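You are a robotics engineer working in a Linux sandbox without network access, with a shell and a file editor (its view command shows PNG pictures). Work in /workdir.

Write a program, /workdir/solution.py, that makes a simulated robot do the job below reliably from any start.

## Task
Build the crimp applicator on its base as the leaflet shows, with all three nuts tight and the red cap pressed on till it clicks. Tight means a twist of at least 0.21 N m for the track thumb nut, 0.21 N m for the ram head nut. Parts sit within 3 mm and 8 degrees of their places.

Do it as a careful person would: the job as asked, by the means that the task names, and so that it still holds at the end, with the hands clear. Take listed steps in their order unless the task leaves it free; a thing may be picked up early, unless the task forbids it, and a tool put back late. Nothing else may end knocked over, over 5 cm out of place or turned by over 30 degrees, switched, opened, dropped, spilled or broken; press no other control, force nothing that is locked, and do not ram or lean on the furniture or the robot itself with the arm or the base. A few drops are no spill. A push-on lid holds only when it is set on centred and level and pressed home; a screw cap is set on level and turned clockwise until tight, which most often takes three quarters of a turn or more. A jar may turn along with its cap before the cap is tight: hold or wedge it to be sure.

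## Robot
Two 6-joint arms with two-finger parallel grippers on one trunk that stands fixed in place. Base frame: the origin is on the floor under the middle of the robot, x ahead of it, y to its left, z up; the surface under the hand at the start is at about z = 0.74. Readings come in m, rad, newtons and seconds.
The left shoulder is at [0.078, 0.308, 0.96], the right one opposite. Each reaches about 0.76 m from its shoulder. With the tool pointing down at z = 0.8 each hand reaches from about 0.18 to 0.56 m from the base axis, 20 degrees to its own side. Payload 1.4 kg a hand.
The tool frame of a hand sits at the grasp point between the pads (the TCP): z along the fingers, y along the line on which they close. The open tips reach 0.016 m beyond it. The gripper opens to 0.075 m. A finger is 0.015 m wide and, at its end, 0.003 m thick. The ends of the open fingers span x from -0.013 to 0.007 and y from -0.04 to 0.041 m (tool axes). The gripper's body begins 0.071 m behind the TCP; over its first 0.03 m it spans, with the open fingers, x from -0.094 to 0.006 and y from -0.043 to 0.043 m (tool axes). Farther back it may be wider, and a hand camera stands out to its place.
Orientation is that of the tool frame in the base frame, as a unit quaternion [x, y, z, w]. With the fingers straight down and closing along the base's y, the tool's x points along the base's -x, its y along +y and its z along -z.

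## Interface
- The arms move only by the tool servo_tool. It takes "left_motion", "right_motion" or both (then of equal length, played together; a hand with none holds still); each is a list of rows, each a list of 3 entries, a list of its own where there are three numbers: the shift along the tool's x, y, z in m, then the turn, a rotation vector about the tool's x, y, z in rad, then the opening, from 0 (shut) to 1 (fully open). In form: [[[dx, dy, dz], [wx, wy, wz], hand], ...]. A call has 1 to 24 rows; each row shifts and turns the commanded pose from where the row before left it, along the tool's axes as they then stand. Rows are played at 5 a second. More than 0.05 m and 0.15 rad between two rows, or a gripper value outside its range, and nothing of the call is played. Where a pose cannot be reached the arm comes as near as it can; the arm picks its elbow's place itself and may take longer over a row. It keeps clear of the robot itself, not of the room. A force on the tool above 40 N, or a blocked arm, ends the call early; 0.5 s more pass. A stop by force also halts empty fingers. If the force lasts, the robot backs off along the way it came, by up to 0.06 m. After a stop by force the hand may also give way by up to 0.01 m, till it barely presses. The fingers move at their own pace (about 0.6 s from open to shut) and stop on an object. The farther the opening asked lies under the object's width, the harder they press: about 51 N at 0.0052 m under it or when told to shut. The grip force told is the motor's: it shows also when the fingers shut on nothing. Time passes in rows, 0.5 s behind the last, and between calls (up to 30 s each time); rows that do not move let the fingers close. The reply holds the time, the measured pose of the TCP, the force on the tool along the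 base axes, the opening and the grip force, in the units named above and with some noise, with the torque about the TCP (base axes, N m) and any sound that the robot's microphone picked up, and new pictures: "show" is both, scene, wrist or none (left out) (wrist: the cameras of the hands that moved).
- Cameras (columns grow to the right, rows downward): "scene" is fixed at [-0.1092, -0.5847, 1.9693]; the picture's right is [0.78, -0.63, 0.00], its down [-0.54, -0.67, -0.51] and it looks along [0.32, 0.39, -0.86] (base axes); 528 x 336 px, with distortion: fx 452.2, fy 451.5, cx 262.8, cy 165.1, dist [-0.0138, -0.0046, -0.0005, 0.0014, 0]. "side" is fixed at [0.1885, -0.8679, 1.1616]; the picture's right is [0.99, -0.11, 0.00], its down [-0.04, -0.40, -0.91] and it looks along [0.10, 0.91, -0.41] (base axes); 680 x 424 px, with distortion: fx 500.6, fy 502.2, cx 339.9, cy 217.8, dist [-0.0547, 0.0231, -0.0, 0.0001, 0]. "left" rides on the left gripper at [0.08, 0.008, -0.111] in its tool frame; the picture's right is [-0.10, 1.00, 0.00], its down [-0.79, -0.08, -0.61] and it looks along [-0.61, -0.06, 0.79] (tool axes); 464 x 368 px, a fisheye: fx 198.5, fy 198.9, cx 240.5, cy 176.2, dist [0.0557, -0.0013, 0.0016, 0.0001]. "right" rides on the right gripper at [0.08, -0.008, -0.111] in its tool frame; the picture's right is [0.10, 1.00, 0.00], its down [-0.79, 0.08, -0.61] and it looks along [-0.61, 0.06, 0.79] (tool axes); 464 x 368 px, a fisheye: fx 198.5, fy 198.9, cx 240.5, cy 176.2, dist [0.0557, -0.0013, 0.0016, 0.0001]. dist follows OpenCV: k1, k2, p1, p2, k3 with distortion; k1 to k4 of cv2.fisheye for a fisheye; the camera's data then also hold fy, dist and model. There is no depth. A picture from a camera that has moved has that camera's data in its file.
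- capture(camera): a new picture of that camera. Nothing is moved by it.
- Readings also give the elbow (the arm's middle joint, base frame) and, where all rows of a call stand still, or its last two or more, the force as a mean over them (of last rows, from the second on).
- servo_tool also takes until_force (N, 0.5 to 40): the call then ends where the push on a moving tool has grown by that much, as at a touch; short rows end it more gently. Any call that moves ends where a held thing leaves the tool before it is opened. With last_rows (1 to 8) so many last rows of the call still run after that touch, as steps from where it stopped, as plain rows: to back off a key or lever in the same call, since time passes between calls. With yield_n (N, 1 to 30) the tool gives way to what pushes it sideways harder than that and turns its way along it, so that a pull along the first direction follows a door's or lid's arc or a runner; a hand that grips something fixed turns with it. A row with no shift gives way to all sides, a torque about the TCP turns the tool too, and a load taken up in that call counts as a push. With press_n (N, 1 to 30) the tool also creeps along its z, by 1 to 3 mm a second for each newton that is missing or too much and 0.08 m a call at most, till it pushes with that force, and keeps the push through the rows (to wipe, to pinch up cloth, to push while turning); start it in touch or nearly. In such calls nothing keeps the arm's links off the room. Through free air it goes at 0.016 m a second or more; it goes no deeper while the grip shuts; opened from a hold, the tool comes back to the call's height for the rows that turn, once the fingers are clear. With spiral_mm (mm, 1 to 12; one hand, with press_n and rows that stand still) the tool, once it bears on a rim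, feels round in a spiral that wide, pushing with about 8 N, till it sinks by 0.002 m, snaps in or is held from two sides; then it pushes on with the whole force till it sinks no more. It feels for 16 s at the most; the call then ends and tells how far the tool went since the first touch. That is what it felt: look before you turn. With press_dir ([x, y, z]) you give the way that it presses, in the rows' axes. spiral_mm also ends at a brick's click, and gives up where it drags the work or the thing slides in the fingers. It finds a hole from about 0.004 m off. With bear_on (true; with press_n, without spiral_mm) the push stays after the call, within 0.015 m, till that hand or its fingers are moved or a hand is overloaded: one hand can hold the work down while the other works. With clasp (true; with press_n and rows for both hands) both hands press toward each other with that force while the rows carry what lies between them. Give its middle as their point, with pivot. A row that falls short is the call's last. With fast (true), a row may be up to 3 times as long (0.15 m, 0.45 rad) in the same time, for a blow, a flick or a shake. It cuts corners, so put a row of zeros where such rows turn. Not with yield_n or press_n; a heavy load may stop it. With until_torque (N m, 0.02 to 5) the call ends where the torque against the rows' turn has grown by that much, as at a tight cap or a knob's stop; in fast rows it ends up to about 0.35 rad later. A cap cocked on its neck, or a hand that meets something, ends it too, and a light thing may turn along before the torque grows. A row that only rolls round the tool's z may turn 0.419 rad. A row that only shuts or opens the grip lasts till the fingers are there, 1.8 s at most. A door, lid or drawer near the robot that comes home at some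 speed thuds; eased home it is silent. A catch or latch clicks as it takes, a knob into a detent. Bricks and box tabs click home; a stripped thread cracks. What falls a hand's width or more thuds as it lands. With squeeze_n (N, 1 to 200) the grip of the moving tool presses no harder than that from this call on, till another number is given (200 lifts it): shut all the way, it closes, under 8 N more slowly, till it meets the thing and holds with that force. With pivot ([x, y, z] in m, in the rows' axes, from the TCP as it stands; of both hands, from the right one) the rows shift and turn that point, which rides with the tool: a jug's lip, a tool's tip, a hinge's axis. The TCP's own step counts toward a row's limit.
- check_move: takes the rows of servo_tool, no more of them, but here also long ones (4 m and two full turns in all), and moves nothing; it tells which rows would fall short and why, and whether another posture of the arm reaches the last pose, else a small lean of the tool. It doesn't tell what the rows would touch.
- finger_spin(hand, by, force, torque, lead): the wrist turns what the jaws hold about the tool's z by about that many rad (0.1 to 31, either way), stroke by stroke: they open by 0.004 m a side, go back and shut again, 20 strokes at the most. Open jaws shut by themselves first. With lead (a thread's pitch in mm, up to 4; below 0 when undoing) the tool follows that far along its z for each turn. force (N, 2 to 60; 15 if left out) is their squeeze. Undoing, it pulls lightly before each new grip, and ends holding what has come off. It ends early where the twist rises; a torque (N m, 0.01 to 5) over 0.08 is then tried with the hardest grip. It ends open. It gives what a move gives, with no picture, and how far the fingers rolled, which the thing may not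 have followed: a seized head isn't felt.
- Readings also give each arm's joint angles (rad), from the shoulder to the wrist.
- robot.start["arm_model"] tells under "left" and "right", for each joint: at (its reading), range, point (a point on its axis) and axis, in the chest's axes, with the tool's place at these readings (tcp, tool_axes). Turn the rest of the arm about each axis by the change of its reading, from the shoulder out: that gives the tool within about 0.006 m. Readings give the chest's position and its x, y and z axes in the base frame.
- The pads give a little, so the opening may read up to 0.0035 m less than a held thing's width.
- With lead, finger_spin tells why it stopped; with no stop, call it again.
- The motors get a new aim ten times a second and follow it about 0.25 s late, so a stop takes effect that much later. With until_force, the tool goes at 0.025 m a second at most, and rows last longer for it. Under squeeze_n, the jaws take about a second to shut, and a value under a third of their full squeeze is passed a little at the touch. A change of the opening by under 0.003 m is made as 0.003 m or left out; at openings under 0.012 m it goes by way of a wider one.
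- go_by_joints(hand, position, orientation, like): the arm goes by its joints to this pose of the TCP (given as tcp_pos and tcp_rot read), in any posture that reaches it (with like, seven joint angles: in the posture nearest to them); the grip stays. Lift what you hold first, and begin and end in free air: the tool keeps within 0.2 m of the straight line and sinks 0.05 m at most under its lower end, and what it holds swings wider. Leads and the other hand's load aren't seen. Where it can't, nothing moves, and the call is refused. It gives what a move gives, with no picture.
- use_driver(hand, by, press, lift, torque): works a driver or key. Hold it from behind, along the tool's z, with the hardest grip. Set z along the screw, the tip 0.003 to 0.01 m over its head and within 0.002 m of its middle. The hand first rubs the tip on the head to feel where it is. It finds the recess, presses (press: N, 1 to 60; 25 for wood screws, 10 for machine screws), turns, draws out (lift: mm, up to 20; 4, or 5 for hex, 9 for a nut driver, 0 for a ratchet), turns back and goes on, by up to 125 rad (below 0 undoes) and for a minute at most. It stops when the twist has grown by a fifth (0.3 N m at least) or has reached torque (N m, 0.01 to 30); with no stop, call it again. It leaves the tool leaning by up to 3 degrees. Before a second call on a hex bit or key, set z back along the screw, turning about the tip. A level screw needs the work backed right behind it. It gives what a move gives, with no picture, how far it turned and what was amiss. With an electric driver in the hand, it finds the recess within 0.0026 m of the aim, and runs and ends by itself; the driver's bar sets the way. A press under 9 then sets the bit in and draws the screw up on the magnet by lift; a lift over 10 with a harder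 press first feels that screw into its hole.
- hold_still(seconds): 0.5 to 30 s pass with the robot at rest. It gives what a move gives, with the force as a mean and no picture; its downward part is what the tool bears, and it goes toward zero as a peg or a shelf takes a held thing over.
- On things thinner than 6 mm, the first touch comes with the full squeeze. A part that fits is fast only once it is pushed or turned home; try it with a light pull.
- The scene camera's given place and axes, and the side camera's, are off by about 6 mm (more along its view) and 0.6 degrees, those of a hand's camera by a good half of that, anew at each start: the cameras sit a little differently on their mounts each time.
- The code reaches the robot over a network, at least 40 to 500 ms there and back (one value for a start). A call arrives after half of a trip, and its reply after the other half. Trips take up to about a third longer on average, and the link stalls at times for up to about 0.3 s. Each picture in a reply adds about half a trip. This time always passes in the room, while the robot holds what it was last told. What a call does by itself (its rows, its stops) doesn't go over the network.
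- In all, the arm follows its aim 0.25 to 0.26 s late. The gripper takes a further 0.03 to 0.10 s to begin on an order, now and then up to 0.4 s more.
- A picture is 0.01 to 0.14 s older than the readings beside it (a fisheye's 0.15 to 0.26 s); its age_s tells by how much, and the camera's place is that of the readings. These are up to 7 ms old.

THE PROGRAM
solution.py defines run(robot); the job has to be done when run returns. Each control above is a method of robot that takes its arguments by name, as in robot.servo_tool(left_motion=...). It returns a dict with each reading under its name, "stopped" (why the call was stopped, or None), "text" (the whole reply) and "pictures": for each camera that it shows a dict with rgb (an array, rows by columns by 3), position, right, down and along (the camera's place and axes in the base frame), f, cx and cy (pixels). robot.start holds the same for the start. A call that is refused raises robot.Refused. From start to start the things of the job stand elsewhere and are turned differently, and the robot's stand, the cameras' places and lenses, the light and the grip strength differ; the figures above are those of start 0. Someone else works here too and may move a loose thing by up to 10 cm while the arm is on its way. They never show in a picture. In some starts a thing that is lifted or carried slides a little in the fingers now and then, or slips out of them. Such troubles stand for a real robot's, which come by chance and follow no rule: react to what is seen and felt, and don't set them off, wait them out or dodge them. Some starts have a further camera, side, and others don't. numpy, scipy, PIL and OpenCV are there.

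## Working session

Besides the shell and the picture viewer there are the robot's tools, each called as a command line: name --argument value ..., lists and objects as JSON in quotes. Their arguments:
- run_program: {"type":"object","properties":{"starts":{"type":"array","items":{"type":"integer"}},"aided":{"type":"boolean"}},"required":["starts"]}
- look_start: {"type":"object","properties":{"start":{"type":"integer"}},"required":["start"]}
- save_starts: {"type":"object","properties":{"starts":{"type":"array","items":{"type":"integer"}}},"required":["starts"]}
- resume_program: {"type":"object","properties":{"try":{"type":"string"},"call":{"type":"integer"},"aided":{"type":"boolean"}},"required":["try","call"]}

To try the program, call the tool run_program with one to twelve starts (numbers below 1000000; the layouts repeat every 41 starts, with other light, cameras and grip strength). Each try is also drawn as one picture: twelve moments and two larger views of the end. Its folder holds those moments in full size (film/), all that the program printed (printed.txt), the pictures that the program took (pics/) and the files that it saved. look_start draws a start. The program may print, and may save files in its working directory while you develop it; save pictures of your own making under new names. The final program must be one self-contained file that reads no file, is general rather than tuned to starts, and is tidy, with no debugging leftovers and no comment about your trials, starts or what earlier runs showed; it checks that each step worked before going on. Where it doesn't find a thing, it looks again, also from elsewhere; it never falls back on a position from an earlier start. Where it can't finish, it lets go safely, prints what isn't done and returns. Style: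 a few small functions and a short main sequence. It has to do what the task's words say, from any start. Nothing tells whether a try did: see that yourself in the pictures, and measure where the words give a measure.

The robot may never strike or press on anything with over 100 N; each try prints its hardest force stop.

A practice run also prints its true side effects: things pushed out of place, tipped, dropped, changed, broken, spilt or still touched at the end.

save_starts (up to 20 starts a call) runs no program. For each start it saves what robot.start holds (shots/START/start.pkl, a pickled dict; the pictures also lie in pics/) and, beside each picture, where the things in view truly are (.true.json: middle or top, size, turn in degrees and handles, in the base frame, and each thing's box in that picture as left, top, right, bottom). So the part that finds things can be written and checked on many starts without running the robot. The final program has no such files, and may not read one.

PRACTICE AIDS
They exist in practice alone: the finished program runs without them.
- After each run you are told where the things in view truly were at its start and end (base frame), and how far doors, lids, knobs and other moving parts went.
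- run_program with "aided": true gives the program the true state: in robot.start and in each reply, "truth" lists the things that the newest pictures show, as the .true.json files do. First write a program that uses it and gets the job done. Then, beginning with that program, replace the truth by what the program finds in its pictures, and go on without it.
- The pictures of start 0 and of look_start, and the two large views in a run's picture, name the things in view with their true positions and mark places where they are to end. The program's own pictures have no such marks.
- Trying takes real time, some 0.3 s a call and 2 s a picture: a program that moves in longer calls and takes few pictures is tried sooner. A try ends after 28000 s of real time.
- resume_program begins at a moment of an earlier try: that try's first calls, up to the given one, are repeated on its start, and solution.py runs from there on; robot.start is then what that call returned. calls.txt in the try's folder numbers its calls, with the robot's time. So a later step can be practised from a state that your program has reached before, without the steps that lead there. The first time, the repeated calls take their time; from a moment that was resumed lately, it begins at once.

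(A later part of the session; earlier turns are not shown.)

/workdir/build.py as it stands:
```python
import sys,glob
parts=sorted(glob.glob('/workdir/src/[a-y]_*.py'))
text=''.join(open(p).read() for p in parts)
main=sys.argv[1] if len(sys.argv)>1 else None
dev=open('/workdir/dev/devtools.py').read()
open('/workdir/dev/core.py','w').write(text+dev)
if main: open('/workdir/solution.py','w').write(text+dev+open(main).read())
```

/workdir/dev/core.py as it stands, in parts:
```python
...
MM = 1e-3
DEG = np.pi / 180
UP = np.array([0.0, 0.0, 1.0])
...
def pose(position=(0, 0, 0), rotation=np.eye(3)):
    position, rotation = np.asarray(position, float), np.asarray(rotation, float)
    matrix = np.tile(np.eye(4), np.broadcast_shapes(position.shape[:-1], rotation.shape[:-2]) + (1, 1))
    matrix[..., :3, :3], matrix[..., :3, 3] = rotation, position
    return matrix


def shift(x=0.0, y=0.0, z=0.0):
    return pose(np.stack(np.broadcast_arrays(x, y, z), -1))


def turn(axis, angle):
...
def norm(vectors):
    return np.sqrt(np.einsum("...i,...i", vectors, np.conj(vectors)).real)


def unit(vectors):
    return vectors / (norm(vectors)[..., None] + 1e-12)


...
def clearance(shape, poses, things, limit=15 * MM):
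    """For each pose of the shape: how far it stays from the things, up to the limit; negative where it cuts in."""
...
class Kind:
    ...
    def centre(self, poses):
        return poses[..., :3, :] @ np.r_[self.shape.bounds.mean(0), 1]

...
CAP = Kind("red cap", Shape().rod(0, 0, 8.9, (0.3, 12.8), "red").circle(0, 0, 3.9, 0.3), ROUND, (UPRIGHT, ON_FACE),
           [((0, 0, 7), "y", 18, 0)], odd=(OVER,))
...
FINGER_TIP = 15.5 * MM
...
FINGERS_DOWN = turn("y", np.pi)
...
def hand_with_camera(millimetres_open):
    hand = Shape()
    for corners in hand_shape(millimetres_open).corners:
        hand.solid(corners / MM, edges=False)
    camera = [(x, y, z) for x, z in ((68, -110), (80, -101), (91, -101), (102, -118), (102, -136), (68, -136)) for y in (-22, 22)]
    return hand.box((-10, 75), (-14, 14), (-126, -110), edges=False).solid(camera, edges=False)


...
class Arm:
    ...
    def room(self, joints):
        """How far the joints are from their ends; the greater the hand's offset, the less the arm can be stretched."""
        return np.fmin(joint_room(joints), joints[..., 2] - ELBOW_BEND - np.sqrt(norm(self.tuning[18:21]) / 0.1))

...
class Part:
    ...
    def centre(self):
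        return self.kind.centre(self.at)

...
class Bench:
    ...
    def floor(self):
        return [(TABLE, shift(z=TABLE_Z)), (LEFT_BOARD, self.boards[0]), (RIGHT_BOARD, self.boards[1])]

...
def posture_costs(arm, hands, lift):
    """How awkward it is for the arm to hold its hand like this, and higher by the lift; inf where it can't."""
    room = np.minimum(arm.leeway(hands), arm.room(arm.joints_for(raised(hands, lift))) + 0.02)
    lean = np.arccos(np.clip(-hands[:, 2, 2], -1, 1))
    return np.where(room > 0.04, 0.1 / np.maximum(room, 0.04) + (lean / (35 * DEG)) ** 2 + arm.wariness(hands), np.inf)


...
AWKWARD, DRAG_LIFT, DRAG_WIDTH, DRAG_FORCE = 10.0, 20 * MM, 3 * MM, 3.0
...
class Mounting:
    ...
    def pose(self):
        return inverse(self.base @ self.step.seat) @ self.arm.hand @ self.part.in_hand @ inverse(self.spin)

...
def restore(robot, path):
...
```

```bash
cd /workdir; cat src/k_dragging.py src/l_handling.py src/p_job.py; cat dev/main.py dev/m_exp.py
```

```text
# ---------------------------------------------------------------- dragging a part to where a hand can take it

AWKWARD, DRAG_LIFT, DRAG_WIDTH, DRAG_FORCE = 10.0, 20 * MM, 3 * MM, 3.0


def better_places(bench, part, cost):
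    """The level shifts of the part that leave it where it is easier to take than at that cost, the best first."""
    kind, things, start, found = part.kind, bench.things(part), raised(part.at, 3 * MM), []
    room = min(clearance(kind.shape, start[None], things)[0] - 1.5 * MM, 2 * MM)
    for way in np.vstack([length * ROUND[::2, :3, 0] for length in (0.03, 0.055)]):
        at, passed = levelled(bench, kind, pose(way) @ part.at), pose(np.linspace(0.3, 1, 4)[:, None] * way) @ start
        even = np.ptp(floor_heights(bench, carry(at, kind.shape.vertices))) == 0 and kind.centre(at)[2] < part.centre[2] + 2 * MM
        if even and kind.centre(at)[0] > bench.first_base[0, 3] - 0.2 and clearance(kind.shape, passed, things).min() > room:
            found.append((Station(bench, kind, at, things, TAKING_SLACK, 30 * MM).best()[0], way))
    return [way for there, way in sorted(found, key=lambda each: each[0]) if there < 0.6 * min(cost, 2 * AWKWARD)]


def dragging_stroke(bench, part, way):
    """The arm and the two ends of the best stroke that shifts the part by the way with the fingertips on it, or None."""
    below = part.centre - 5 * MM * unit(way)
    share = ray_entries(below + 0.1 * UP, below[None] - 0.1 * UP, placed_planes([(part.shape, part.at)])).min()
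    top = below + (0.1 - 0.2 * min(share, 0.5) + 1.5 * MM) * UP
    yaw, tilt, easing, roll = DEG * np.array(list(itertools.product(range(0, 360, 15), range(0, 57, 4), (0, 14), (-90, 0, 90)))).T
    path = np.array([pose(top + share * way) @ turn("z", yaw) @ turn("y", tilt - share * easing) @ FINGERS_DOWN
                     @ turn("z", roll) @ shift(-1.3 * MM, 0, -FINGER_TIP) for share in np.linspace(0, 1, 4)])
    costs = np.array([posture_costs(arm, path[0], DRAG_LIFT) + posture_costs(arm, path[-1], DRAG_LIFT) for arm in bench.arms])
    some, things = np.flatnonzero(np.isfinite(costs).any(0)), bench.floor() + bench.things(part)
    for hands in path:
        some = some[clearance(hand_with_camera(round(DRAG_WIDTH / MM)), hands[some], things, 5 * MM) >= 5 * MM]
    if not len(some):
        return None
    side, best = divmod(costs[:, some].argmin(), len(some))
    return bench.arms[side], path[0, some[best]], path[-1, some[best]]


def drag(bench, part, arm, first, last):
    bench.call_on(arm)
    arm.travel(arm.joints_for(raised(first, DRAG_LIFT)), bench.obstacles(arm), DRAG_WIDTH)
    off = pose(part.kind.centre(seen_again(bench, part, arm.look()).at) - part.centre)
    for _ in range(2):
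        arm.glide(raised(off @ first, 3 * MM), pace=5 * MM)
    path = arm.straight(off @ first, off @ last, 3 * MM)
    arm.bear(path[0], -DRAG_FORCE * UP)
    arm.follow(path, free=False, push=np.array([arm.strain(joints, -DRAG_FORCE * UP) for joints in path]))
    arm.glide(raised(arm.hand, DRAG_LIFT), free=False)


def make_way(bench, part):
    """Drags a part that lies out of reach or hemmed in to a better place. Tells whether it did."""
    cost = first_station(bench, part, bench.things(part))[1].best()[0]
    if cost < AWKWARD or bench.at_home(part.kind, part.at) or bench.steps_under(part.kind, part.at):
        return False
    for way in better_places(bench, part, cost):
        if stroke := dragging_stroke(bench, part, way):
            note("rake", stroke[0].side, way / MM, "tilt", np.arccos([-stroke[1][2, 2], -stroke[2][2, 2]]) / DEG)
            drag(bench, part, *stroke)
            part.at = levelled(bench, part.kind, pose(way) @ part.at)
            return True
    return False


# ---------------------------------------------------------------- taking parts and setting them down

STAND_OFF = 32 * MM
TOUCH = 9.0


def fit_held(arm, view, others, swing=1.0):
    """Measures where the held part is in the hand; it may have slid or swung between the pads."""
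    part, pads, error = arm.load, arm.hand @ shift(z=FINGER_TIP - 4 * MM), close_error(arm.load.kind, 0.15)
    swing = max(swing, 1 if part.kind.size < 0.065 else 3)

    def fit_near(in_hand, millimetres, degrees, tries):
        at = arm.hand @ in_hand
        return best_fit(part.shape, at, [view], swayed(at, pads, spread(millimetres, degrees)), others, tries, error)

    found = fit_near(part.as_taken, (1.5, 0.4, 0.7), (0.7, swing, 0.7), 3)
    if np.abs(gap(part.in_hand, part.as_taken) / spread(1, 2)).max() > 1:
        last = fit_near(part.in_hand, (1.5, 0.4, 0.7), (0.7, swing, 0.7), 3)
        found = last if last.merit > 1.05 * found.merit else found
    if found.support < 0.42 or part.tries > 1:
        slid = fit_near(part.in_hand, *(((7, 0.5, 7), (1, 5, 1.5), 40) if part.tries > 1 else ((4, 0.5, 3), (1, 7, 1.5), 16)))
        note("  slid?", "%.2f/%.2f %.2f/%.2f" % (found.support, found.likeness, slid.support, slid.likeness), mmdeg(gap(inverse(arm.hand) @ slid.at, part.in_hand)))
        found = slid if slid.merit > max(1.2 * found.merit + 0.05, 0.9) else found
    note("  held", round(found.support, 2), "like %.2f" % found.likeness, found.count, mmdeg(gap(inverse(arm.hand) @ found.at, part.in_hand)))
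    if found.merit > 0.65 and found.count > 15:
        part.in_hand = inverse(arm.hand) @ found.at


def stand_off(bench, arm, hand, width):
    """Brings the hand to where it can go straight on to the pose, and returns the camera's view from there."""
    bench.call_on(arm)
    joints = arm.joints_for(hand @ shift(z=-STAND_OFF))
    joints = joints if arm.room(joints) > 0 else arm.exits(arm.reach(hand))[0]
    roomy = (wide for wide in (0.045, 0.032) if wide > width and arm.bulk(joints[None], bench.things(), wide)[0] > 7 * MM)
    arm.travel(joints, bench.obstacles(arm), next(roomy, width))
    return arm.look()


def pinch(arm, goal, width, slack):
    """From the stand-off: goes to the pose and shuts the fingers on something of that width."""
    try:
        arm.glide(goal @ shift(z=-0.022), grip=(width + slack) / OPENING, rest=1)
        for number in range(3):
            droop = arm.droop
            arm.glide(goal, pace=5 * MM, rest=1 + (number == 0))
            miss = gap(inverse(goal) @ arm.hand, np.eye(4))
            note("   reach", mmdeg(miss), arm.force)
            if arm.force[2] > TOUCH and arm.hand[2, 3] > goal[2, 3] + MM:
                arm.droop = droop
                arm.glide(raised(goal, arm.hand[2, 3] - goal[2, 3] + 1.5 * MM), free=False, rest=1)
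                note("   touched", mmdeg(gap(inverse(goal) @ arm.hand, np.eye(4))), arm.force)
                break
            if norm(miss[:3] * [1, 0.6, 1]) < 1.7 * MM:
                break
        arm.open_to(0, rest=1)
        note("  shut", mmdeg(gap(inverse(goal) @ arm.hand, np.eye(4))), "width %.1f of %.1f" % (arm.width / MM, width / MM))
        if not -3.5 * MM < arm.width - width < 2 * MM:
            raise Trouble("the fingers missed their hold")
    except Trouble:
        withdraw(arm, max(width + slack, arm.width + 4 * MM))
        raise


def take(bench, part, move, attempt):
    arm, lift = move.arm, bench.lift(part)
    view = stand_off(bench, arm, part.at @ move.hold, move.width + move.slack)
    if len(view.visible(part.shape, part.at, bench.things(part))[0]) > WELL_SEEN / 4:
        found = seen_again(bench, part, view)
        if found.merit < max(0.65 - 0.04 * attempt, 0.4):
            bench.misses += [] if part.sure else [(part.kind, part.centre)]
            raise Trouble(f"the {part.kind.name} is not under the hand")
        part.at = found.at
    goal = part.at @ move.hold
    pinch(arm, goal, move.width, move.slack)
    slip = gap(inverse(arm.hand) @ goal, np.eye(4)) * [1, 0, 1, 0, 1, 0]
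    part.in_hand = part.as_taken = nudged(np.eye(4), slip) @ inverse(move.hold)
    bench.loose.remove(part)
    arm.load, part.fell, part.tries = part, None, 0
    view = arm.look()
    fit_held(arm, view, bench.things(), 1 if part.level else 4)
    show(view, part.shape, arm.hand @ part.in_hand)
    start = arm.hand
    arm.glide(raised(start, lift + 6 * MM), pace=8 * MM, free=False, rest=1)
    note("  lifted", mmdeg(gap(arm.hand, start)), arm.force, "w %.1f" % (arm.width / MM))


def withdraw(arm, width):
    """Opens the fingers to the width and draws them back."""
    for _ in range(3):
        if arm.width < min(width, OPENING) - 2.5 * MM:
            arm.open_to(width, rest=1)
    arm.load = None
    try:
        path = arm.straight(arm.hand, arm.hand @ shift(z=-STAND_OFF), 8 * MM)
    except Trouble:
        path = arm.between(arm.joints, arm.exits(arm.joints)[0], 8 * MM)
    arm.follow(path, width / OPENING, free=False, rest=0)


def let_go(arm, slack):
    """Eases off, opens the fingers by the slack and draws them back."""
    width = arm.width + 1 * MM + slack
    arm.send([arm.joints + arm.droop] * 2, [arm.grip, width / OPENING], rest=0)
    arm.read(arm.reply)
    withdraw(arm, width)


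def set_down(bench, arm, at):
    part = arm.load
    part.at = at
    arm.travel(arm.joints_for(raised(at, bench.lift(part)) @ inverse(part.in_hand)), bench.obstacles(arm))
    view = arm.look()
    fit_held(arm, view, [])
    show(view, part.shape, arm.hand @ part.in_hand)
    goal = at @ inverse(part.in_hand)
    arm.glide(goal, pace=4 * MM, free=False, rest=0)
    arm.bear(arm.reach(goal), -2.0 * UP)
    note("  set down", mmdeg(gap(arm.hand, goal)), arm.force)
    part.at = pose(gap(arm.hand, goal)[:3] * [1, 1, 0]) @ at
    bench.loose.append(part)
    let_go(arm, TAKING_SLACK)


def set_aside(bench, arm):
    """Puts the held part on a free spot, or else back where it was."""
    part = arm.load
    poses = products(pose(free_spots(bench, part)), ROUND, part.kind.resting(np.zeros(3), np.array(part.kind.rests)), part.kind.alike[::2])
    best = handiest(bench, arm, poses, TAKING_SLACK, 30 * MM) if len(poses) else None
    set_down(bench, arm, part.at if best is None else poses[best])


# ---------------------------------------------------------------- the job

ATTEMPTS = 14


def fetch(bench, step, attempt):
    """Takes the step's part, setting it down and taking it anew as needed. Returns the arm and the part's spin."""
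    for handled in range(6):
        parts = sorted((part for part in bench.loose if part.kind is step.kind and part.merit), key=lambda part: -part.merit)
        if not parts:
            raise Surprise(f"the {step.kind.name} is not to be seen")
        part = next((part for part in parts if part.is_perched), parts[attempt // 2 % len(parts)])
        examine(bench, part, attempt + handled)
        off_seat = np.abs(gap(part.at @ part.kind.alike, bench.base @ step.seat) / spread(2.5, 8)).max(-1).min()
        if off_seat < 1 and attempt < 6 and step.kind not in (CAP, *NUTS):
            bench.loose.remove(part)
            bench.seated.append(step)
            raise Trouble(f"the {step.kind.name} has dropped into its seat")
        if make_way(bench, part):
            continue
        move = plan(bench, part, step, whim=min(attempt // 2, 3))
        take(bench, part, move, attempt)
        if move.stopover is None:
            return move.arm, move.spin
        set_down(bench, move.arm, move.stopover)
    raise Trouble(f"the {step.kind.name} does not come to lie as it should")


def notice_drops(bench):
    """Counts a part that has left the fingers as loose again, and notes where it came down if that was on the applicator."""
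    for arm in bench.arms:
        if arm.load and arm.width < 2 * MM:
            part, arm.load, bench.stale = arm.load, None, True
            fall = raised(arm.hand @ part.in_hand, -np.arange(0, 0.4, 2 * MM))
            landings = fall[clearance(part.shape, fall, bench.applicator()) < MM]
            part.at, part.merit, part.fell = (landings[0], 0.3, landings[0]) if len(landings) else (on_table(arm.hand), 0, None)
            part.level, part.rivals = False, ()
            bench.loose.append(part)


def put_in(bench, step, attempt):
    """Brings the step's part into its place from wherever it is. Returns the arm, and whether it felt the seat."""
    arm = next((arm for arm in bench.arms if arm.load), None)
    if arm:
        arm.load.tries += 1
        if bench.stale:
            bench.find_base(arm)
            fit_held(arm, arm.look(), [], swing=5)
        for spins in step.leanings[:, None] @ step.kind.alike:
            best = handiest(bench, arm, raised(bench.base @ step.seat, 2 * MM) @ spins, LEAVING_SLACK, step.descent)
            if best is not None and arm.load.tries < (8 if step.kind.is_tall else 4):
                return arm, Mounting(bench, arm, step, spins[best]).run()
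        set_aside(bench, arm)
    if bench.stale:
        bench.find_base(bench.arms[0])
        survey(bench)
    arm, spin = fetch(bench, step, attempt)
    return arm, Mounting(bench, arm, step, spin).run()


def carry_out(bench, step):
    """Does one line of the leaflet, and tries again after whatever goes wrong."""
    for arm in bench.arms:
        arm.setbacks = []
    for attempt in range(ATTEMPTS):
        note("STEP", STEPS.index(step), step.kind.name, "attempt", attempt)
        try:
            if step not in bench.seated:
                arm, felt_home = put_in(bench, step, attempt)
            else:
                arm, felt_home = bench.arms[step.place[1] < 0], False
                bench.find_base(arm)
                if step.kind in NUTS:
                    check_seat(bench, arm, step, True, PITCH * max(THREAD_TURNS - bench.turns, 0))
            if step.kind in NUTS:
                arm, felt_home = Screwing(bench, step, attempt).run(), True
            return check_seat(bench, arm, step, felt_home)
        except (Trouble, ValueError) as trouble:
            note("TROUBLE", trouble, "" if isinstance(trouble, Trouble) else __import__("traceback").format_exc())
            print(f"{step.kind.name}: {trouble}")
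            bench.stale |= isinstance(trouble, Surprise) or attempt % 3 == 2
            for arm in bench.arms:
                arm.setbacks.append(arm.errand)
            notice_drops(bench)
    raise Trouble(f"gave up on the {step.kind.name}")


def leave(bench):
    """Puts down what a hand still holds and takes both hands clear."""
    for arm in 3 * bench.arms:
        with contextlib.suppress(Trouble):
            if arm.load:
                set_aside(bench, arm)
        with contextlib.suppress(Trouble):
            park(arm, bench.obstacles(arm))


def run(robot):
    robot = Counted(robot)
    pickle.dump(robot.start.get("truth"), open("truth.pkl", "wb"))
    arms = [Arm(robot, "left"), Arm(robot, "right")]
    bench = Bench(arms, calibrate(arms))
    checkpoint("start", bench)
    work(bench)


def work(bench, last=20):
    try:
        for number, step in enumerate(STEPS[:last]):
            if step not in bench.seated:
                carry_out(bench, step)
                checkpoint(str(number), bench)
        print("done")
    except Trouble as trouble:
        print("NOT DONE", trouble)
    leave(bench)
    note("END")


def run(robot):
    bench = restore(robot, "/workdir/runs/055_start133/cp_5.pkl")
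    part = next(p for p in bench.loose if p.kind is CAP)
    examine(bench, part, 0)
    cost = first_station(bench, part, bench.things(part))[1].best()[0]
    way = better_places(bench, part, cost)[0]
    arm, first, last = dragging_stroke(bench, part, way)
    print("way", way, "cost", cost)
    ims = []
    def state(name, goal):
        v = arm.look()
        ims.append(closeup(v, part.centre, 0.04, [(CAP.shape, part.at)], 300))
        tip = arm.hand @ shift(1.3 * MM, 0, FINGER_TIP)
        print(name, "tip-centre", ((tip[:3, 3] - part.centre) / MM).round(1), "miss", mmdeg(gap(arm.hand, goal)), arm.force, arm.joints.round(2), arm.room(arm.joints).round(2), (arm.droop / DEG).round(1))
    bench.call_on(arm)
    arm.travel(arm.joints_for(raised(first, DRAG_LIFT)), bench.obstacles(arm), DRAG_WIDTH)
    state("hover", raised(first, DRAG_LIFT))
    off = pose(part.kind.centre(seen_again(bench, part, arm.look()).at) - part.centre)
    for _ in range(2):
        arm.glide(raised(off @ first, 3 * MM), pace=5 * MM)
    state("near", off @ first)
    path = arm.straight(off @ first, off @ last, 3 * MM)
    arm.bear(path[0], -DRAG_FORCE * UP)
    state("bear", off @ first)
    for piece in np.array_split(path, 5):
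        arm.follow(piece, free=False, push=np.array([arm.strain(joints, -DRAG_FORCE * UP) for joints in piece]))
        state("drag", arm.hand_at(piece[-1]))
    save("exp.png", tiles(ims, 4))
```

```bash
cd /workdir; cat src/b_models.py src/c_hand.py
```

```text
# ---------------------------------------------------------------- the things of the job (mm)

STUDS = ((-15, 80), (-15, 20))
PIVOT, STOP_PIN, TOWER = (36, 70), (36, 14), (32, -50)
PLATE_TOP, STUD_TOP, PIVOT_TOP, TOWER_TOP, BLOCK_TOP, CHANNEL_TOP = 17.8, 70, 50, 76, 30, 44
RAM_TOP, RAM_STUD_TOP = 102, 134


def base_shape():
    base = Shape().box((-60, 60), (-105, 105), (0, PLATE_TOP))
    base.box((10, 56), (-76, -24), (PLATE_TOP, TOWER_TOP)).slot(*TOWER, 20.8, 20.8, TOWER_TOP)
    base.box((-37, 10), (-68, -32), (PLATE_TOP, BLOCK_TOP))
    for x in (-3, -25):
        base.slot(x, -50, 9.1, 19, BLOCK_TOP)
    for side in (-1, 1):
        outer, inner, floor = (-50 + side * y for y in (42, 30.2, 36.6))
        for xs, ys in (((-54.85, -41.15), (outer, floor)), ((-54.85, -50.6), (inner, floor)), ((-45.4, -41.15), (inner, floor))):
            base.box(xs, ys, (PLATE_TOP, CHANNEL_TOP), edges=False)
        rim = [(-54.85, outer), (-54.85, inner), (-50.6, inner), (-50.6, floor),
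               (-45.4, floor), (-45.4, inner), (-41.15, inner), (-41.15, outer)]
        for z in (PLATE_TOP, CHANNEL_TOP):
            base.line(*[(x, y, z) for x, y in rim + rim[:1]])
        for x, y in rim[:2] + rim[6:]:
            base.line((x, y, PLATE_TOP), (x, y, CHANNEL_TOP))
    for stud in STUDS:
        base.rod(*stud, 3.9, (PLATE_TOP, STUD_TOP - 0.8))
    base.rod(*PIVOT, 2.8, (PLATE_TOP, PIVOT_TOP))
    return base.rod(*STOP_PIN, 7, (PLATE_TOP, 30)).rod(*STOP_PIN, 2.4, (30, 44))


BASE = base_shape()
TABLE = Shape().box((-2000, 2000), (-2000, 2000), (-50, 0), edges=False)
LEAFLET = Shape().solid([(x, y, z) for y in (-250, 270) for x, z in ((170, 0), (350, 270), (350, 0))], edges=False)
TRUNK = Shape().box((-80, 172), (-440, 440), (700, 870)).rod(60, 300, 62, (870, 1020)).rod(60, -300, 62, (870, 1020))
# The room that loose parts may take up, and the room of what stands beside the work.
CLUTTER = Shape().box((-300, 170), (-520, 520), (0, 112), edges=False)
NEIGHBOURS = Shape().box((-300, 400), (-900, -520), (0, 70), edges=False)
BOARD_TOP = 8
# The boards have their origins in their middles; these are their usual places beside the base.
LEFT_BOARD, LEFT_PLACE = Shape().box((-135, 135), (-130, 130), (0, BOARD_TOP)), shift(-0.05, 0.28)
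RIGHT_BOARD, RIGHT_PLACE = Shape().box((-135, 135), (-132.5, 132.5), (0, BOARD_TOP)), shift(-0.05, -0.2825)


def with_holders(shape):
    return (shape.box((55, 101), (64.5, 110.5), (8, 44), "blue").box((80, 104), (-107.5, 32.5), (8, 42), "blue")
            .box((8, 32), (-101.5, 26.5), (8, 18), "blue").box((-48, -28), (-106.5, -18.5), (8, 24), "blue"))


HOLDERS, RACK = with_holders(Shape()), with_holders(Shape().box(*RIGHT_BOARD.bounds.T / MM))

ROUND, HALVES = turn("z", np.arange(24) * 15 * DEG), turn("z", [0, np.pi])
UPRIGHT, OVER, ON_SIDE, ON_FACE = np.eye(4), turn("y", np.pi), turn("x", np.pi / 2), turn("y", np.pi / 2)


@dataclass(eq=False)
class Kind:
    """A sort of part: z is up when it sits in its place, and 0 at its underside."""
    name: str
    shape: Shape
    alike: np.ndarray  # the poses in which it looks and works as it does unturned
    rests: tuple       # the ways in which it lies still on a table
    pinches: tuple     # where fingers take it: point, closing axis, width, cost
    lift: float = 30   # how far it is raised to be clear of a holder
    weight: float = 0  # in N, where it is enough to bend the arm
    slop: int = 2      # by how many steps of tilt it may lean when let go of, and still settle as meant
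    odd: tuple = ()    # further ways in which it may be found, but is never set down

    @property
    def is_round(self):
        return len(self.alike) >= len(ROUND)

    @property
    def size(self):
        return norm(np.ptp(self.shape.bounds, axis=0))

    @property
    def is_tall(self):
        return self.shape.bounds[1, 2] > 50 * MM

    @property
    def ways(self):
        return *self.rests, *self.odd

    def stands(self, way):
        """Whether this one of its ways has a tall part on its narrow end."""
        return self.is_tall and self.ways[way] is UPRIGHT

    def centre(self, poses):
        return poses[..., :3, :] @ np.r_[self.shape.bounds.mean(0), 1]

    def lowest(self, poses):
        return carry(poses, self.shape.vertices)[..., 2].min(-1)

    def resting(self, spots, turns):
        """The part's poses when it is turned so and lies with its middle over the spots."""
        middle = self.centre(turns)
        return pose(spots) @ shift(-middle[..., 0], -middle[..., 1], -self.lowest(turns)) @ turns

    def squared(self, at):
        """The same pose of a round part, with its y axis level."""
        return at @ turn("z", np.arctan2(-at[2, 1], -at[2, 0])) if self.is_round else at


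def either_way_up(alike, height):
    return products(alike, [UPRIGHT, shift(z=height * MM) @ OVER])


def ring(name, radius, height, colour, rests=(UPRIGHT,)):
    shape = Shape().rod(0, 0, radius, (0.5, height - 0.5), colour, 4.2)
    return Kind(name, shape, either_way_up(ROUND, height), rests, [((0, 0, height / 2), "y", 2 * radius, 0)])


def dial(name, radius, colour):
    shape = Shape().rod(0, 0, radius, (0.9, 9.2), colour, 4.1)
    return Kind(name, shape, ROUND, (UPRIGHT,), [((0, 0, 5), "y", 2 * radius, 0)], odd=(ON_FACE,))


def nut(name, colour, capped):
    rim = 15.3 if capped else 14.7
    shape = Shape().rod(0, 0, 8.6, (0.4, 6.3), colour).rod(0, 0, 14, (6.3, rim), colour).circle(0, 0, 4.2, 0.4)
    if capped:
        cap = [(r * np.cos(a), r * np.sin(a), z) for a in np.arange(12) * np.pi / 6 for r, z in ((14, rim), (12, 18.8))]
        shape.solid(cap, colour, False).circle(0, 0, 12, 18.8)
    else:
        shape.circle(0, 0, 4.2, rim)
    return Kind(name, shape, ROUND, (UPRIGHT, OVER, ON_FACE), [((0, 0, 10.5), "y", 27.5, 0)], odd=(turn("y", 47.5 * DEG),))


def bar(name, xs, ys, height, colour, holes, alike, weight=0.0):
    shape = Shape().box(xs, ys, (0.15, height - 0.15), colour)
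    for (y, radius), z in itertools.product(holes, (0.15, height - 0.15)):
        shape.circle(0, y, radius, z)
    pinches = [((sum(xs) / 2, sum(ys) / 2 + y, height / 2), "x", xs[1] - xs[0], abs(y) / 30) for y in (0, -12, 12)]
    return Kind(name, shape, alike, (UPRIGHT,), pinches, weight=weight)


def anvil(name, colour):
    profile = ((-9, 0.9), (9, 0.9), (-9, 20.7), (9, 20.7), (-1.6, 25.8), (1.6, 25.8))
    shape = Shape().solid([(x, y, z) for x in (-4, 4) for y, z in profile], colour)
    return Kind(name, shape, HALVES, (UPRIGHT, ON_FACE, ON_SIDE), [((0, 0, 19), "x", 8, 0), ((0, 0, 17), "y", 18, 0.3)], slop=1)


def crimper(name, colour):
    shape = Shape().box((-4.9, 4.9), (-12.9, 12.9), (44.2, 57.8), colour).box((-3.1, 3.1), (-8, 8), (0.5, 44.2), colour)
    return Kind(name, shape, HALVES, (ON_FACE,), [((0, 0, 51), "x", 10, 0), ((0, 0, 51), "y", 26, 0)], 52, 0.5, odd=(UPRIGHT,))


def ram():
    shape = Shape().box((-10, 10), (-10, 10), (1.5, 58), "silver").box((-66, 12), (-13.9, 13.9), (58.2, 67.8), "silver")
    shape.rod(0, 0, 3.7, (67.8, 99), "silver")
    for x, z in itertools.product((-35, -57), (58.2, 67.8)):
        shape.slot(x, 0, 7, 17, z)
    pinches = [((-12, 0, 63), "y", 28, 0), ((-28, 0, 63), "y", 28, 0.5), ((0, 0, 80), "x", 7.5, 3), ((0, 0, 36), "x", 20, 1)]
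    return Kind("ram", shape, UPRIGHT[None], (*turn("x", [86 * DEG, -86 * DEG]), turn("y", -45.3 * DEG)), pinches, 55, 3.4, 0)


def guard():
    shape = Shape().box((-2.5, 2.5), (-35.9, 35.9), (58.2, 69.9), "gold").box((-2.1, 2.1), (-35.8, 35.8), (0, 58.2))
    pinches = [((0, y, 63), "x", 5, abs(y) / 30) for y in (0, -12, 12)] + [((-1.6, 0, 52), "y", 71.8, 6)]
    return Kind("guard", shape, HALVES, (ON_FACE,), pinches, 35, odd=(UPRIGHT,))


BUSH, WASHER = ring("pivot bush", 12.3, 12, "gold", (UPRIGHT, ON_FACE)), ring("drag washer", 10.9, 8, "orange", (UPRIGHT, ON_FACE))
SPACER = ring("track spacer", 9.9, 16, "silver", (UPRIGHT, ON_FACE))
WIRE_ANVIL, INSULATION_ANVIL = anvil("wire anvil", "gold"), anvil("insulation anvil", "silver")
WIRE_CRIMPER, INSULATION_CRIMPER = crimper("wire crimper", "gold"), crimper("insulation crimper", "silver")
WIRE_DIAL, INSULATION_DIAL = dial("wire dial", 20.85, "black"), dial("insulation dial", 16.4, "orange")
THUMB_NUT, HEAD_NUT = nut("thumb nut", "black", False), nut("head nut", "silver", True)
LEVER = bar("feed lever", (-10, 10), (-38.2, 40.2), 10, "orange", ((28.2, 4.4), (-28.2, 3.36)), either_way_up(UPRIGHT, 10))
TRACK = bar("feed track", (-20, 22), (-72, 50.3), 10, "silver", ((30, 4.3), (-30, 4.3)), UPRIGHT[None], 1.0)
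GUIDE = bar("strip guide", (-12, 12), (-46, 46), 8, "black", ((30, 4.4), (-30, 4.4)), either_way_up(HALVES, 8))
CAP = Kind("red cap", Shape().rod(0, 0, 8.9, (0.3, 12.8), "red").circle(0, 0, 3.9, 0.3), ROUND, (UPRIGHT, ON_FACE),
           [((0, 0, 7), "y", 18, 0)], odd=(OVER,))
RAM, GUARD = ram(), guard()
NUTS = (THUMB_NUT, HEAD_NUT)
LEFT_KINDS = (BUSH, LEVER, SPACER, CAP, TRACK, GUIDE, WASHER, THUMB_NUT)
# Where parts stand in their holders on the right board.
HOMES = {kind: shift(*np.array(place) * MM) for kind, place in (
    (RAM, (78, 87.5, 9.8)), (GUARD, (-37.5, -63, 10)), (WIRE_CRIMPER, (92, -2.5, 9.9)), (INSULATION_CRIMPER, (92, -72.5, 9.9)),
    (WIRE_ANVIL, (20, -2.5, 10)), (INSULATION_ANVIL, (20, -72.5, 10)))}


HOVER = 14


@dataclass(eq=False)
class Step:
    """A line of the leaflet: the part, its place on the base, and its underside's height on meeting pin or slot."""
    kind: Kind
    place: tuple
    entry: float
    span: float = 0      # how far from its middle it meets them
    leans: tuple = (0,)  # the angles at which it goes on, for a hand that can't hold it level there

    @property
    def seat(self):
        return shift(*np.array(self.place) * MM)

    @property
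    def leanings(self):
        return turn("y", -np.array(self.leans) * DEG)

    @property
    def descent(self):
        return (self.entry + HOVER - self.place[2]) * MM


def on_studs(kind, height):
    return [Step(kind, (*stud, height), STUD_TOP) for stud in STUDS]


STEPS = [Step(BUSH, (*PIVOT, 18), PIVOT_TOP),
         Step(WIRE_ANVIL, (-3, -50, 20), BLOCK_TOP, 9), Step(INSULATION_ANVIL, (-25, -50, 20), BLOCK_TOP, 9),
         Step(LEVER, (36, 42, 30), PIVOT_TOP, 28, (0, 6, 10, 13, 16, 19)), *on_studs(SPACER, 18),
         Step(CAP, (*PIVOT, 40), PIVOT_TOP), Step(TRACK, (-15, 50, 34), STUD_TOP, 30),
         Step(GUIDE, (-15, 50, 42), STUD_TOP, 30), *on_studs(WASHER, 50), *on_studs(THUMB_NUT, 58),
         Step(RAM, (*TOWER, 34), TOWER_TOP, 10),
         Step(WIRE_CRIMPER, (-3, -50, 58), RAM_TOP, 8), Step(INSULATION_CRIMPER, (-25, -50, 58), RAM_TOP, 8),
         Step(WIRE_DIAL, (*TOWER, 102), RAM_STUD_TOP), Step(INSULATION_DIAL, (*TOWER, 112), RAM_STUD_TOP),
         Step(GUARD, (-48, -50, 18), CHANNEL_TOP, 36), Step(HEAD_NUT, (*TOWER, 122), RAM_STUD_TOP)]
RAM_STEP = next(step for step in STEPS if step.kind is RAM)


# ---------------------------------------------------------------- the robot's build

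OPENING = 0.075
FINGER_TIP = 15.5 * MM
# Cross sections of a finger: z, x of its far and near edge, y of its inner and outer face.
FINGER = np.array([(15.5, -3.0, 5.7, -0.6, 3.05), (-12, -28.8, 6.2, 0.9, 7.6),
                   (-38, -55, 6.7, 2.3, 17.9), (-52.7, -95, 6.9, 3.1, 23.7), (-63.4, -95, 7.1, 3.7, 24.2)])
UPPER_ARM, FOREARM, WRIST, ELBOW_BEND, SHOULDER_OFFSET = 0.264, 0.2522, 0.074, 0.2402, 0.02
WRIST_TO_TCP = shift(0.044, 0, 0.1663)
JOINT_LOW = np.array([-1.6, -1.0, 0.42, -1.48, -1.48, -2.0])
JOINT_HIGH = np.array([1.6, 1.9, 2.9, 1.48, 1.48, 2.0])
FINGERS_DOWN = turn("y", np.pi)
CAMERA = np.array([80, 0, -111]) * MM


@lru_cache(None)
def hand_shape(millimetres_open):
    hand = Shape()
    for side in (1, -1):
        sections = [[(x, side * (millimetres_open / 2 + y), z) for x in (far, near) for y in (inner, outer)]
                    for z, far, near, inner, outer in FINGER]
        for lower, upper in zip(sections, sections[1:]):
            hand.solid(lower + upper, edges=False)
            hand.line(lower[3], upper[3])
        hand.line(sections[0][2], sections[3][2]).line(sections[0][0], sections[1][0], sections[2][0])
    half = max(46, millimetres_open / 2 + 24)
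    hand.box((-97, 9), (-half, half), (-73, -60), edges=False).box((-100, 8), (-46, 46), (-92, -73), edges=False)
    hand.box((-106, -10), (-38, 38), (-215, -92), edges=False)
    return hand


@lru_cache(None)
def hand_with_camera(millimetres_open):
    hand = Shape()
    for corners in hand_shape(millimetres_open).corners:
        hand.solid(corners / MM, edges=False)
    camera = [(x, y, z) for x, z in ((68, -110), (80, -101), (91, -101), (102, -118), (102, -136), (68, -136)) for y in (-22, 22)]
    return hand.box((-10, 75), (-14, 14), (-126, -110), edges=False).solid(camera, edges=False)


# The room round a hand that the other arm keeps out of.
HAND_ZONE = (Shape().box((-156, 58), (-96, 96), (-300, -20), edges=False).box((58, 140), (-60, 60), (-175, -65), edges=False)
             .box((-65, 35), (-65, 65), (-20, 45), edges=False))
LINK_ZONE = Shape().box((-90, 90), (-85, 85), (-60, 320), edges=False)


def shoulder(sign):
    return np.array([0.06, -0.3 * sign, 0.96])


def forward(sign, joints):
    """The hand's pose for the joint angles: swing, shoulder, elbow, wrist pitch, wrist yaw, roll."""
    swing, lift, elbow, pitch, yaw, roll = np.moveaxis(joints, -1, 0)
    slopes = np.stack([lift, lift + elbow - ELBOW_BEND, lift + elbow + pitch], -1)
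    lengths = (UPPER_ARM, FOREARM, WRIST)
    wrist = shift(SHOULDER_OFFSET + np.sin(slopes) @ lengths, 0, np.cos(slopes) @ lengths)
    return (pose(shoulder(sign)) @ turn("z", swing) @ wrist @ turn("y", slopes[..., 2])
            @ turn("x", yaw) @ turn("z", roll) @ WRIST_TO_TCP)


def links(sign, joints):
    """The poses of the upper arm and the forearm, with z along them."""
    upper = pose(shoulder(sign)) @ turn("z", joints[0]) @ shift(SHOULDER_OFFSET) @ turn("y", joints[1])
    return upper, upper @ shift(z=UPPER_ARM) @ turn("y", joints[2] - ELBOW_BEND)


def backward(sign, hands):
    """The joint angles for the hand's pose; NaN where it is out of reach."""
    wrist = hands @ inverse(WRIST_TO_TCP)
    x, y, z = np.moveaxis(wrist[..., :3, 3] - shoulder(sign), -1, 0)
    swing = np.arctan2(y, x)
    axes = turn("z", -swing) @ wrist
    slope = np.arctan2(axes[..., 0, 2], axes[..., 2, 2]) % (2 * np.pi)
    out, up = np.hypot(x, y) - SHOULDER_OFFSET - WRIST * np.sin(slope), z - WRIST * np.cos(slope)
    with np.errstate(invalid="ignore"):
        bend = np.arccos((out ** 2 + up ** 2 - UPPER_ARM ** 2 - FOREARM ** 2) / (2 * UPPER_ARM * FOREARM))
    lift = np.arctan2(out, up) - np.arctan2(FOREARM * np.sin(bend), UPPER_ARM + FOREARM * np.cos(bend))
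    return np.stack([swing, lift, bend + ELBOW_BEND, slope - lift - bend - ELBOW_BEND,
                     np.arcsin(np.clip(-axes[..., 1, 2], -1, 1)), np.arctan2(axes[..., 1, 0], axes[..., 1, 1])], -1)


def joint_room(joints):
    """How far the joints are from their ends, in rad; negative where the posture can't be had."""
    return np.nan_to_num(np.minimum(joints - JOINT_LOW, JOINT_HIGH - joints).min(-1), nan=-1)


def jacobian(sign, joints):
    return gap(forward(sign, joints + 1e-6 * np.eye(6)), forward(sign, joints)).T / 1e-6


def weight_levers(sign, joints):
    """Roughly the torques that the arm's own weight puts on its joints, in N m."""
    _, lift, elbow, pitch, yaw, _ = np.moveaxis(joints, -1, 0)
    slope = lift + elbow + pitch
    on_wrist = (0.65 + 0.6 * np.cos(yaw)) * np.sin(slope)
    on_elbow = on_wrist + 5.0 * np.sin(lift + elbow - ELBOW_BEND)
    on_yaw = 0.6 * np.sin(yaw) * np.cos(slope)
    return np.stack([0 * lift, on_elbow + 8.2 * np.sin(lift), on_elbow, on_wrist, on_yaw, 0 * lift], -1)
```

```bash
cd /workdir; cat runs/056*/printed.txt | cut -c1-220; grep -n "rake" runs/055_start133/log.txt runs/044_start51/log.txt | cut -c1-150; grep -n "def posture_costs" -A22 src/i_planning.py
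```

```text
way [-0.05  0.03  0.  ] cost inf
hover tip-centre [ 5.5 -1.6 32.2] miss [ 1.09  0.93  4.38  0.04 -0.41 -0.09] [-1.5  0.1  0. ] [-0.15  1.35  0.74  0.22  0.08 -1.51] 0.24 [-0.2 -0.2  0.3 -0.2 -0.  -0. ]
near tip-centre [ 4.6 -3.3 12.1] miss [ 1.39  0.42  4.92  0.03 -0.31 -0.11] [-2.4  0.7 -0.5] [-0.16  1.39  0.73  0.19  0.08 -1.51] 0.23 [-0.1 -0.1  0.4 -0.3  0.  -0.1]
bear tip-centre [ 4.  -3.1 10.4] miss [ 0.85  0.57  3.28  0.09 -0.18 -0.03] [-1.4 -0.3  4.5] [-0.16  1.39  0.74  0.19  0.08 -1.51] 0.24 [-0.1 -0.1  0.4 -0.3  0.  -0.1]
drag tip-centre [-0.7 -0.8 11.8] miss [ 6.22 -3.16  4.21 -0.6  -2.37  0.01] [ 1.  -0.7  1.5] [-0.15  1.37  0.78  0.19  0.08 -1.51] 0.28 [-0.1 -0.1  0.4 -0.3  0.  -0.1]
drag tip-centre [-21.1   7.9  -2.9] miss [-2.99 -0.68 -9.85  0.23  0.72 -0.02] [ 3.2 -1.1  0. ] [-0.14  1.35  0.8   0.3   0.07 -1.49] 0.3 [-0.1 -0.1  0.4 -0.3  0.  -0.1]
drag tip-centre [-29.5  12.3  -2.9] miss [-0.96 -2.29 -9.98  0.07 -0.19 -0.21] [ 3.4 -1.7  0.2] [-0.14  1.32  0.82  0.34  0.07 -1.48] 0.32 [-0.1 -0.1  0.4 -0.3  0.  -0.1]
drag tip-centre [-37.3  16.8  -3.1] miss [ -0.77  -2.43 -10.22   0.    -0.23  -0.16] [ 3.9 -0.1  0.2] [-0.14  1.31  0.83  0.39  0.07 -1.48] 0.33 [-0.1 -0.1  0.4 -0.3  0.  -0.1]
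drag tip-centre [-45.2  21.   -3. ] miss [ -0.63  -2.91 -10.14   0.2    0.05  -0.  ] [ 2.2 -1.  -0.1] [-0.13  1.3   0.82  0.45  0.07 -1.47] 0.32 [-0.1 -0.1  0.4 -0.3  0.  -0.1]
runs/055_start133/log.txt:177: 478 rake left [-47.63  27.5    0.  ] tilt [48. 34.]
runs/055_start133/log.txt:189: 553 rake left [-27.5   47.63   0.  ] tilt [48. 48.]
runs/055_start133/log.txt:201: 629 rake left [-47.63  27.5    0.  ] tilt [48. 34.]
runs/055_start133/log.txt:213: 700 rake left [-47.63  27.5    0.  ] tilt [48. 34.]
runs/055_start133/log.txt:225: 771 rake left [-27.5   47.63   0.  ] tilt [48. 48.]
runs/055_start133/log.txt:237: 848 rake left [-47.63  27.5    0.  ] tilt [48. 34.]
runs/055_start133/log.txt:249: 927 rake left [-27.5   47.63   0.  ] tilt [48. 48.]
runs/055_start133/log.txt:261:1001 rake left [-27.5   47.63   0.  ] tilt [48. 48.]
runs/055_start133/log.txt:273:1082 rake left [-47.63  27.5    0.  ] tilt [48. 34.]
runs/055_start133/log.txt:277:1099 rake left [-47.63  27.5    0.  ] tilt [40. 26.]
runs/055_start133/log.txt:289:1171 rake left [-47.63  27.5    0.  ] tilt [48. 34.]
runs/055_start133/log.txt:301:1250 rake left [-47.63  27.5    0.  ] tilt [44. 30.]
runs/044_start51/log.txt:185: 390 rake left [-27.5   47.63   0.  ] tilt [48. 34.]
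runs/044_start51/log.txt:197: 468 rake left [-47.63  27.5    0.  ] tilt [44. 30.]
29:def posture_costs(arm, hands, lift):
30-    """How awkward it is for the arm to hold its hand like this, and higher by the lift; inf where it can't."""
31-    room = np.minimum(arm.leeway(hands), arm.room(arm.joints_for(raised(hands, lift))) + 0.02)
32-    lean = np.arccos(np.clip(-hands[:, 2, 2], -1, 1))
33-    return np.where(room > 0.04, 0.1 / np.maximum(room, 0.04) + (lean / (35 * DEG)) ** 2 + arm.wariness(hands), np.inf)
34-
35-
36-def blindness(hands, things):
37-    """How much the things hide from the camera what is between the fingers, there and a little way back."""
38-    targets = np.array([(8, y, 2) for y in (-9, 0, 9)] * 2) * MM
39-    eyes = CAMERA - np.repeat([0, BACK_OFF[-1]], 3)[:, None] * UP
40-    eyes, targets = (carry(hands, points).reshape(-1, 3) for points in (eyes, targets))
41-    return hidden(eyes, targets, placed_planes(things)).reshape(-1, 6).mean(1)
42-
43-
44-def squeeze_costs(hands, width, floor, things, lift):
45-    """How cramped it is for the hand to come and go there; inf where it does not fit."""
46-    shape = hand_with_camera(round(width / MM))
47-    costs = np.where(clearance(shape, hands, floor[1:], 4 * MM) > 0.7 * MM, 0.0, np.inf)
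48-    beside = np.full(len(hands), 9 * MM)
49-    for moved in [hands @ shift(z=-way) for way in BACK_OFF] + [raised(hands, lift * share) for share in (0.3, 1)]:
50-        some = np.flatnonzero(np.isfinite(costs) & (beside > -1.5 * MM))
51-        beside[some] = np.minimum(beside[some], clearance(shape, moved[some], things, 9 * MM))
```

View /workdir/runs/056_start133/exp.png

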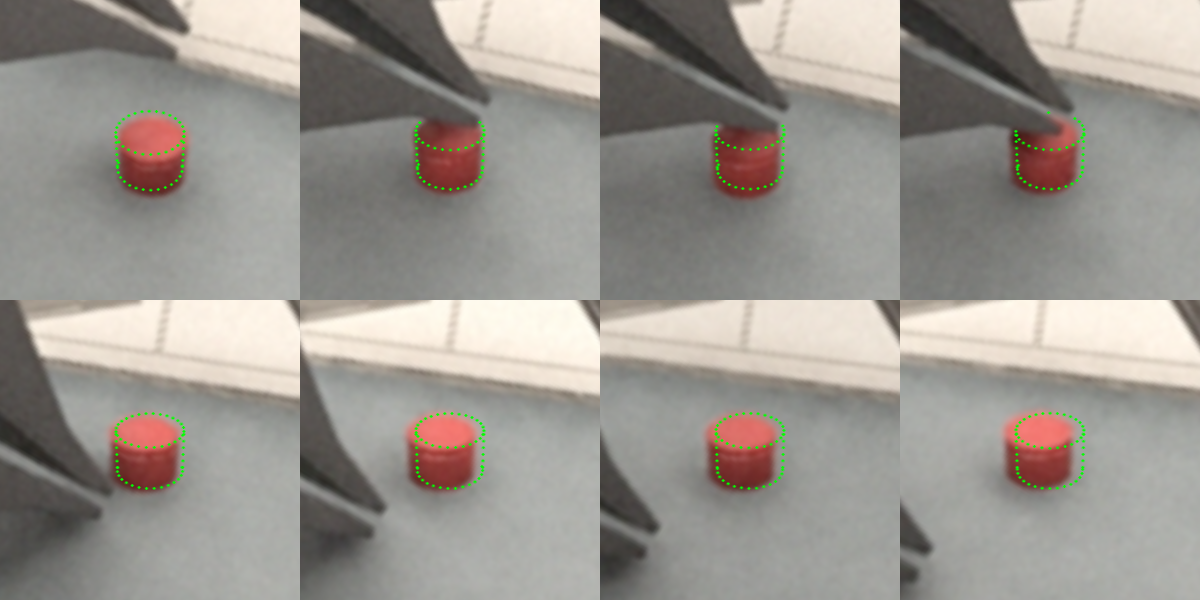

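```bash
cd /workdir; python build.py dev/main.py; cd dev; cat > t71.py <<'E'
from t37 import *
import sys
for run,k in (('055_start133',5),('044_start51',5)):
  try:
    bench = restore(Rb, f"/workdir/runs/{run}/cp_{k}.pkl")
  except Exception as e:
    print(run, e); continue
  part = next(p for p in bench.loose if p.kind is CAP)
  print(run, part.centre, 'base', bench.base[:3,3], [(p.kind.name, p.centre.round(3)) for p in bench.loose if norm(p.centre-part.centre)<0.2])
  way=np.array([-47.63,27.5,0])*MM
  top=part.centre-3*MM*unit(way)+7.5*MM*UP
  grid=np.array(list(itertools.product(range(-60, 61, 5), range(20, 65, 2), (0, 14), range(-105,106,15))))
  yaw, tilt, easing, roll = DEG*grid.T
  for sgn in (1,-1):
   path = np.array([pose(top + share * way) @ turn("z", yaw) @ turn("y", sgn*(tilt - share * easing)) @ FINGERS_DOWN @ turn("z", roll) @ shift(-1.3 * MM, 0, -FINGER_TIP) for share in np.linspace(0, 1, 4)])
   arm=bench.arms[0]
   c=posture_costs(arm, path[0], DRAG_LIFT) + posture_costs(arm, path[-1], DRAG_LIFT)
   things=bench.floor() + bench.things(part)
   ok=np.isfinite(c); room=np.full(len(c),9.0)
   for hands in path: room[ok]=np.minimum(room[ok],clearance(hand_with_camera(3), hands[ok], things, 9*MM)/MM)
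   for r in range(-105,106,15):
    s=ok&(grid[:,3]==r)
    if s.any():
      g=s&(room>=5)
      print(sgn,'roll',r,'min tilt',grid[s,1].min(),'best room %.1f'%room[s].max(), 'clear:', (grid[g][c[g].argmin()], c[g].min().round(2)) if g.any() else None)
E
OMP_NUM_THREADS=1 python t71.py
```

```text
055_start133 [0.74 0.13 0.75] base [0.59 0.07 0.74] [('red cap', array([0.74, 0.13, 0.75])), ('thumb nut', array([0.55, 0.2 , 0.75]))]
-1 roll -105 min tilt 40 best room 8.9 clear: (array([ -15,   46,   14, -105]), np.float64(3.37))
-1 roll -90 min tilt 42 best room 9.0 clear: (array([ -5,  46,  14, -90]), np.float64(3.26))
-1 roll -75 min tilt 46 best room 9.0 clear: (array([ -5,  48,  14, -75]), np.float64(3.61))
-1 roll -60 min tilt 48 best room 1.0 clear: None
-1 roll -45 min tilt 50 best room -6.2 clear: None
-1 roll -30 min tilt 52 best room -3.8 clear: None
-1 roll -15 min tilt 54 best room -7.1 clear: None
-1 roll 0 min tilt 54 best room -3.1 clear: None
-1 roll 15 min tilt 54 best room 5.2 clear: (array([-20,  54,  14,  15]), np.float64(4.86))
-1 roll 30 min tilt 52 best room 7.6 clear: (array([-25,  52,  14,  30]), np.float64(5.06))
-1 roll 45 min tilt 50 best room 8.9 clear: (array([-25,  52,  14,  45]), np.float64(4.21))
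-1 roll 60 min tilt 48 best room 8.2 clear: (array([-35,  50,  14,  60]), np.float64(3.91))
-1 roll 75 min tilt 46 best room 5.0 clear: (array([-35,  46,  14,  75]), np.float64(3.67))
-1 roll 90 min tilt 42 best room -0.5 clear: None
-1 roll 105 min tilt 40 best room -5.5 clear: None
044_start51 [0.74 0.12 0.75] base [0.58 0.06 0.74] [('red cap', array([0.74, 0.12, 0.75])), ('thumb nut', array([0.56, 0.2 , 0.75]))]
-1 roll -105 min tilt 40 best room 8.9 clear: (array([ -15,   42,   14, -105]), np.float64(3.19))
-1 roll -90 min tilt 42 best room 9.0 clear: (array([ -5,  44,  14, -90]), np.float64(3.04))
-1 roll -75 min tilt 44 best room 9.0 clear: (array([-10,  48,  14, -75]), np.float64(3.48))
-1 roll -60 min tilt 46 best room 5.0 clear: None
-1 roll -45 min tilt 50 best room -3.4 clear: None
-1 roll -30 min tilt 52 best room -4.8 clear: None
-1 roll -15 min tilt 52 best room -5.3 clear: None
-1 roll 0 min tilt 52 best room 1.6 clear: None
-1 roll 15 min tilt 52 best room 7.0 clear: (array([-25,  52,  14,  15]), np.float64(5.78))
-1 roll 30 min tilt 52 best room 7.3 clear: (array([-25,  52,  14,  30]), np.float64(4.35))
-1 roll 45 min tilt 50 best room 8.9 clear: (array([-30,  52,  14,  45]), np.float64(4.01))
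-1 roll 60 min tilt 46 best room 9.0 clear: (array([-30,  48,  14,  60]), np.float64(3.69))
-1 roll 75 min tilt 44 best room 6.5 clear: (array([-35,  44,  14,  75]), np.float64(3.87))
-1 roll 90 min tilt 42 best room -0.3 clear: None
-1 roll 105 min tilt 40 best room -3.5 clear: None
```

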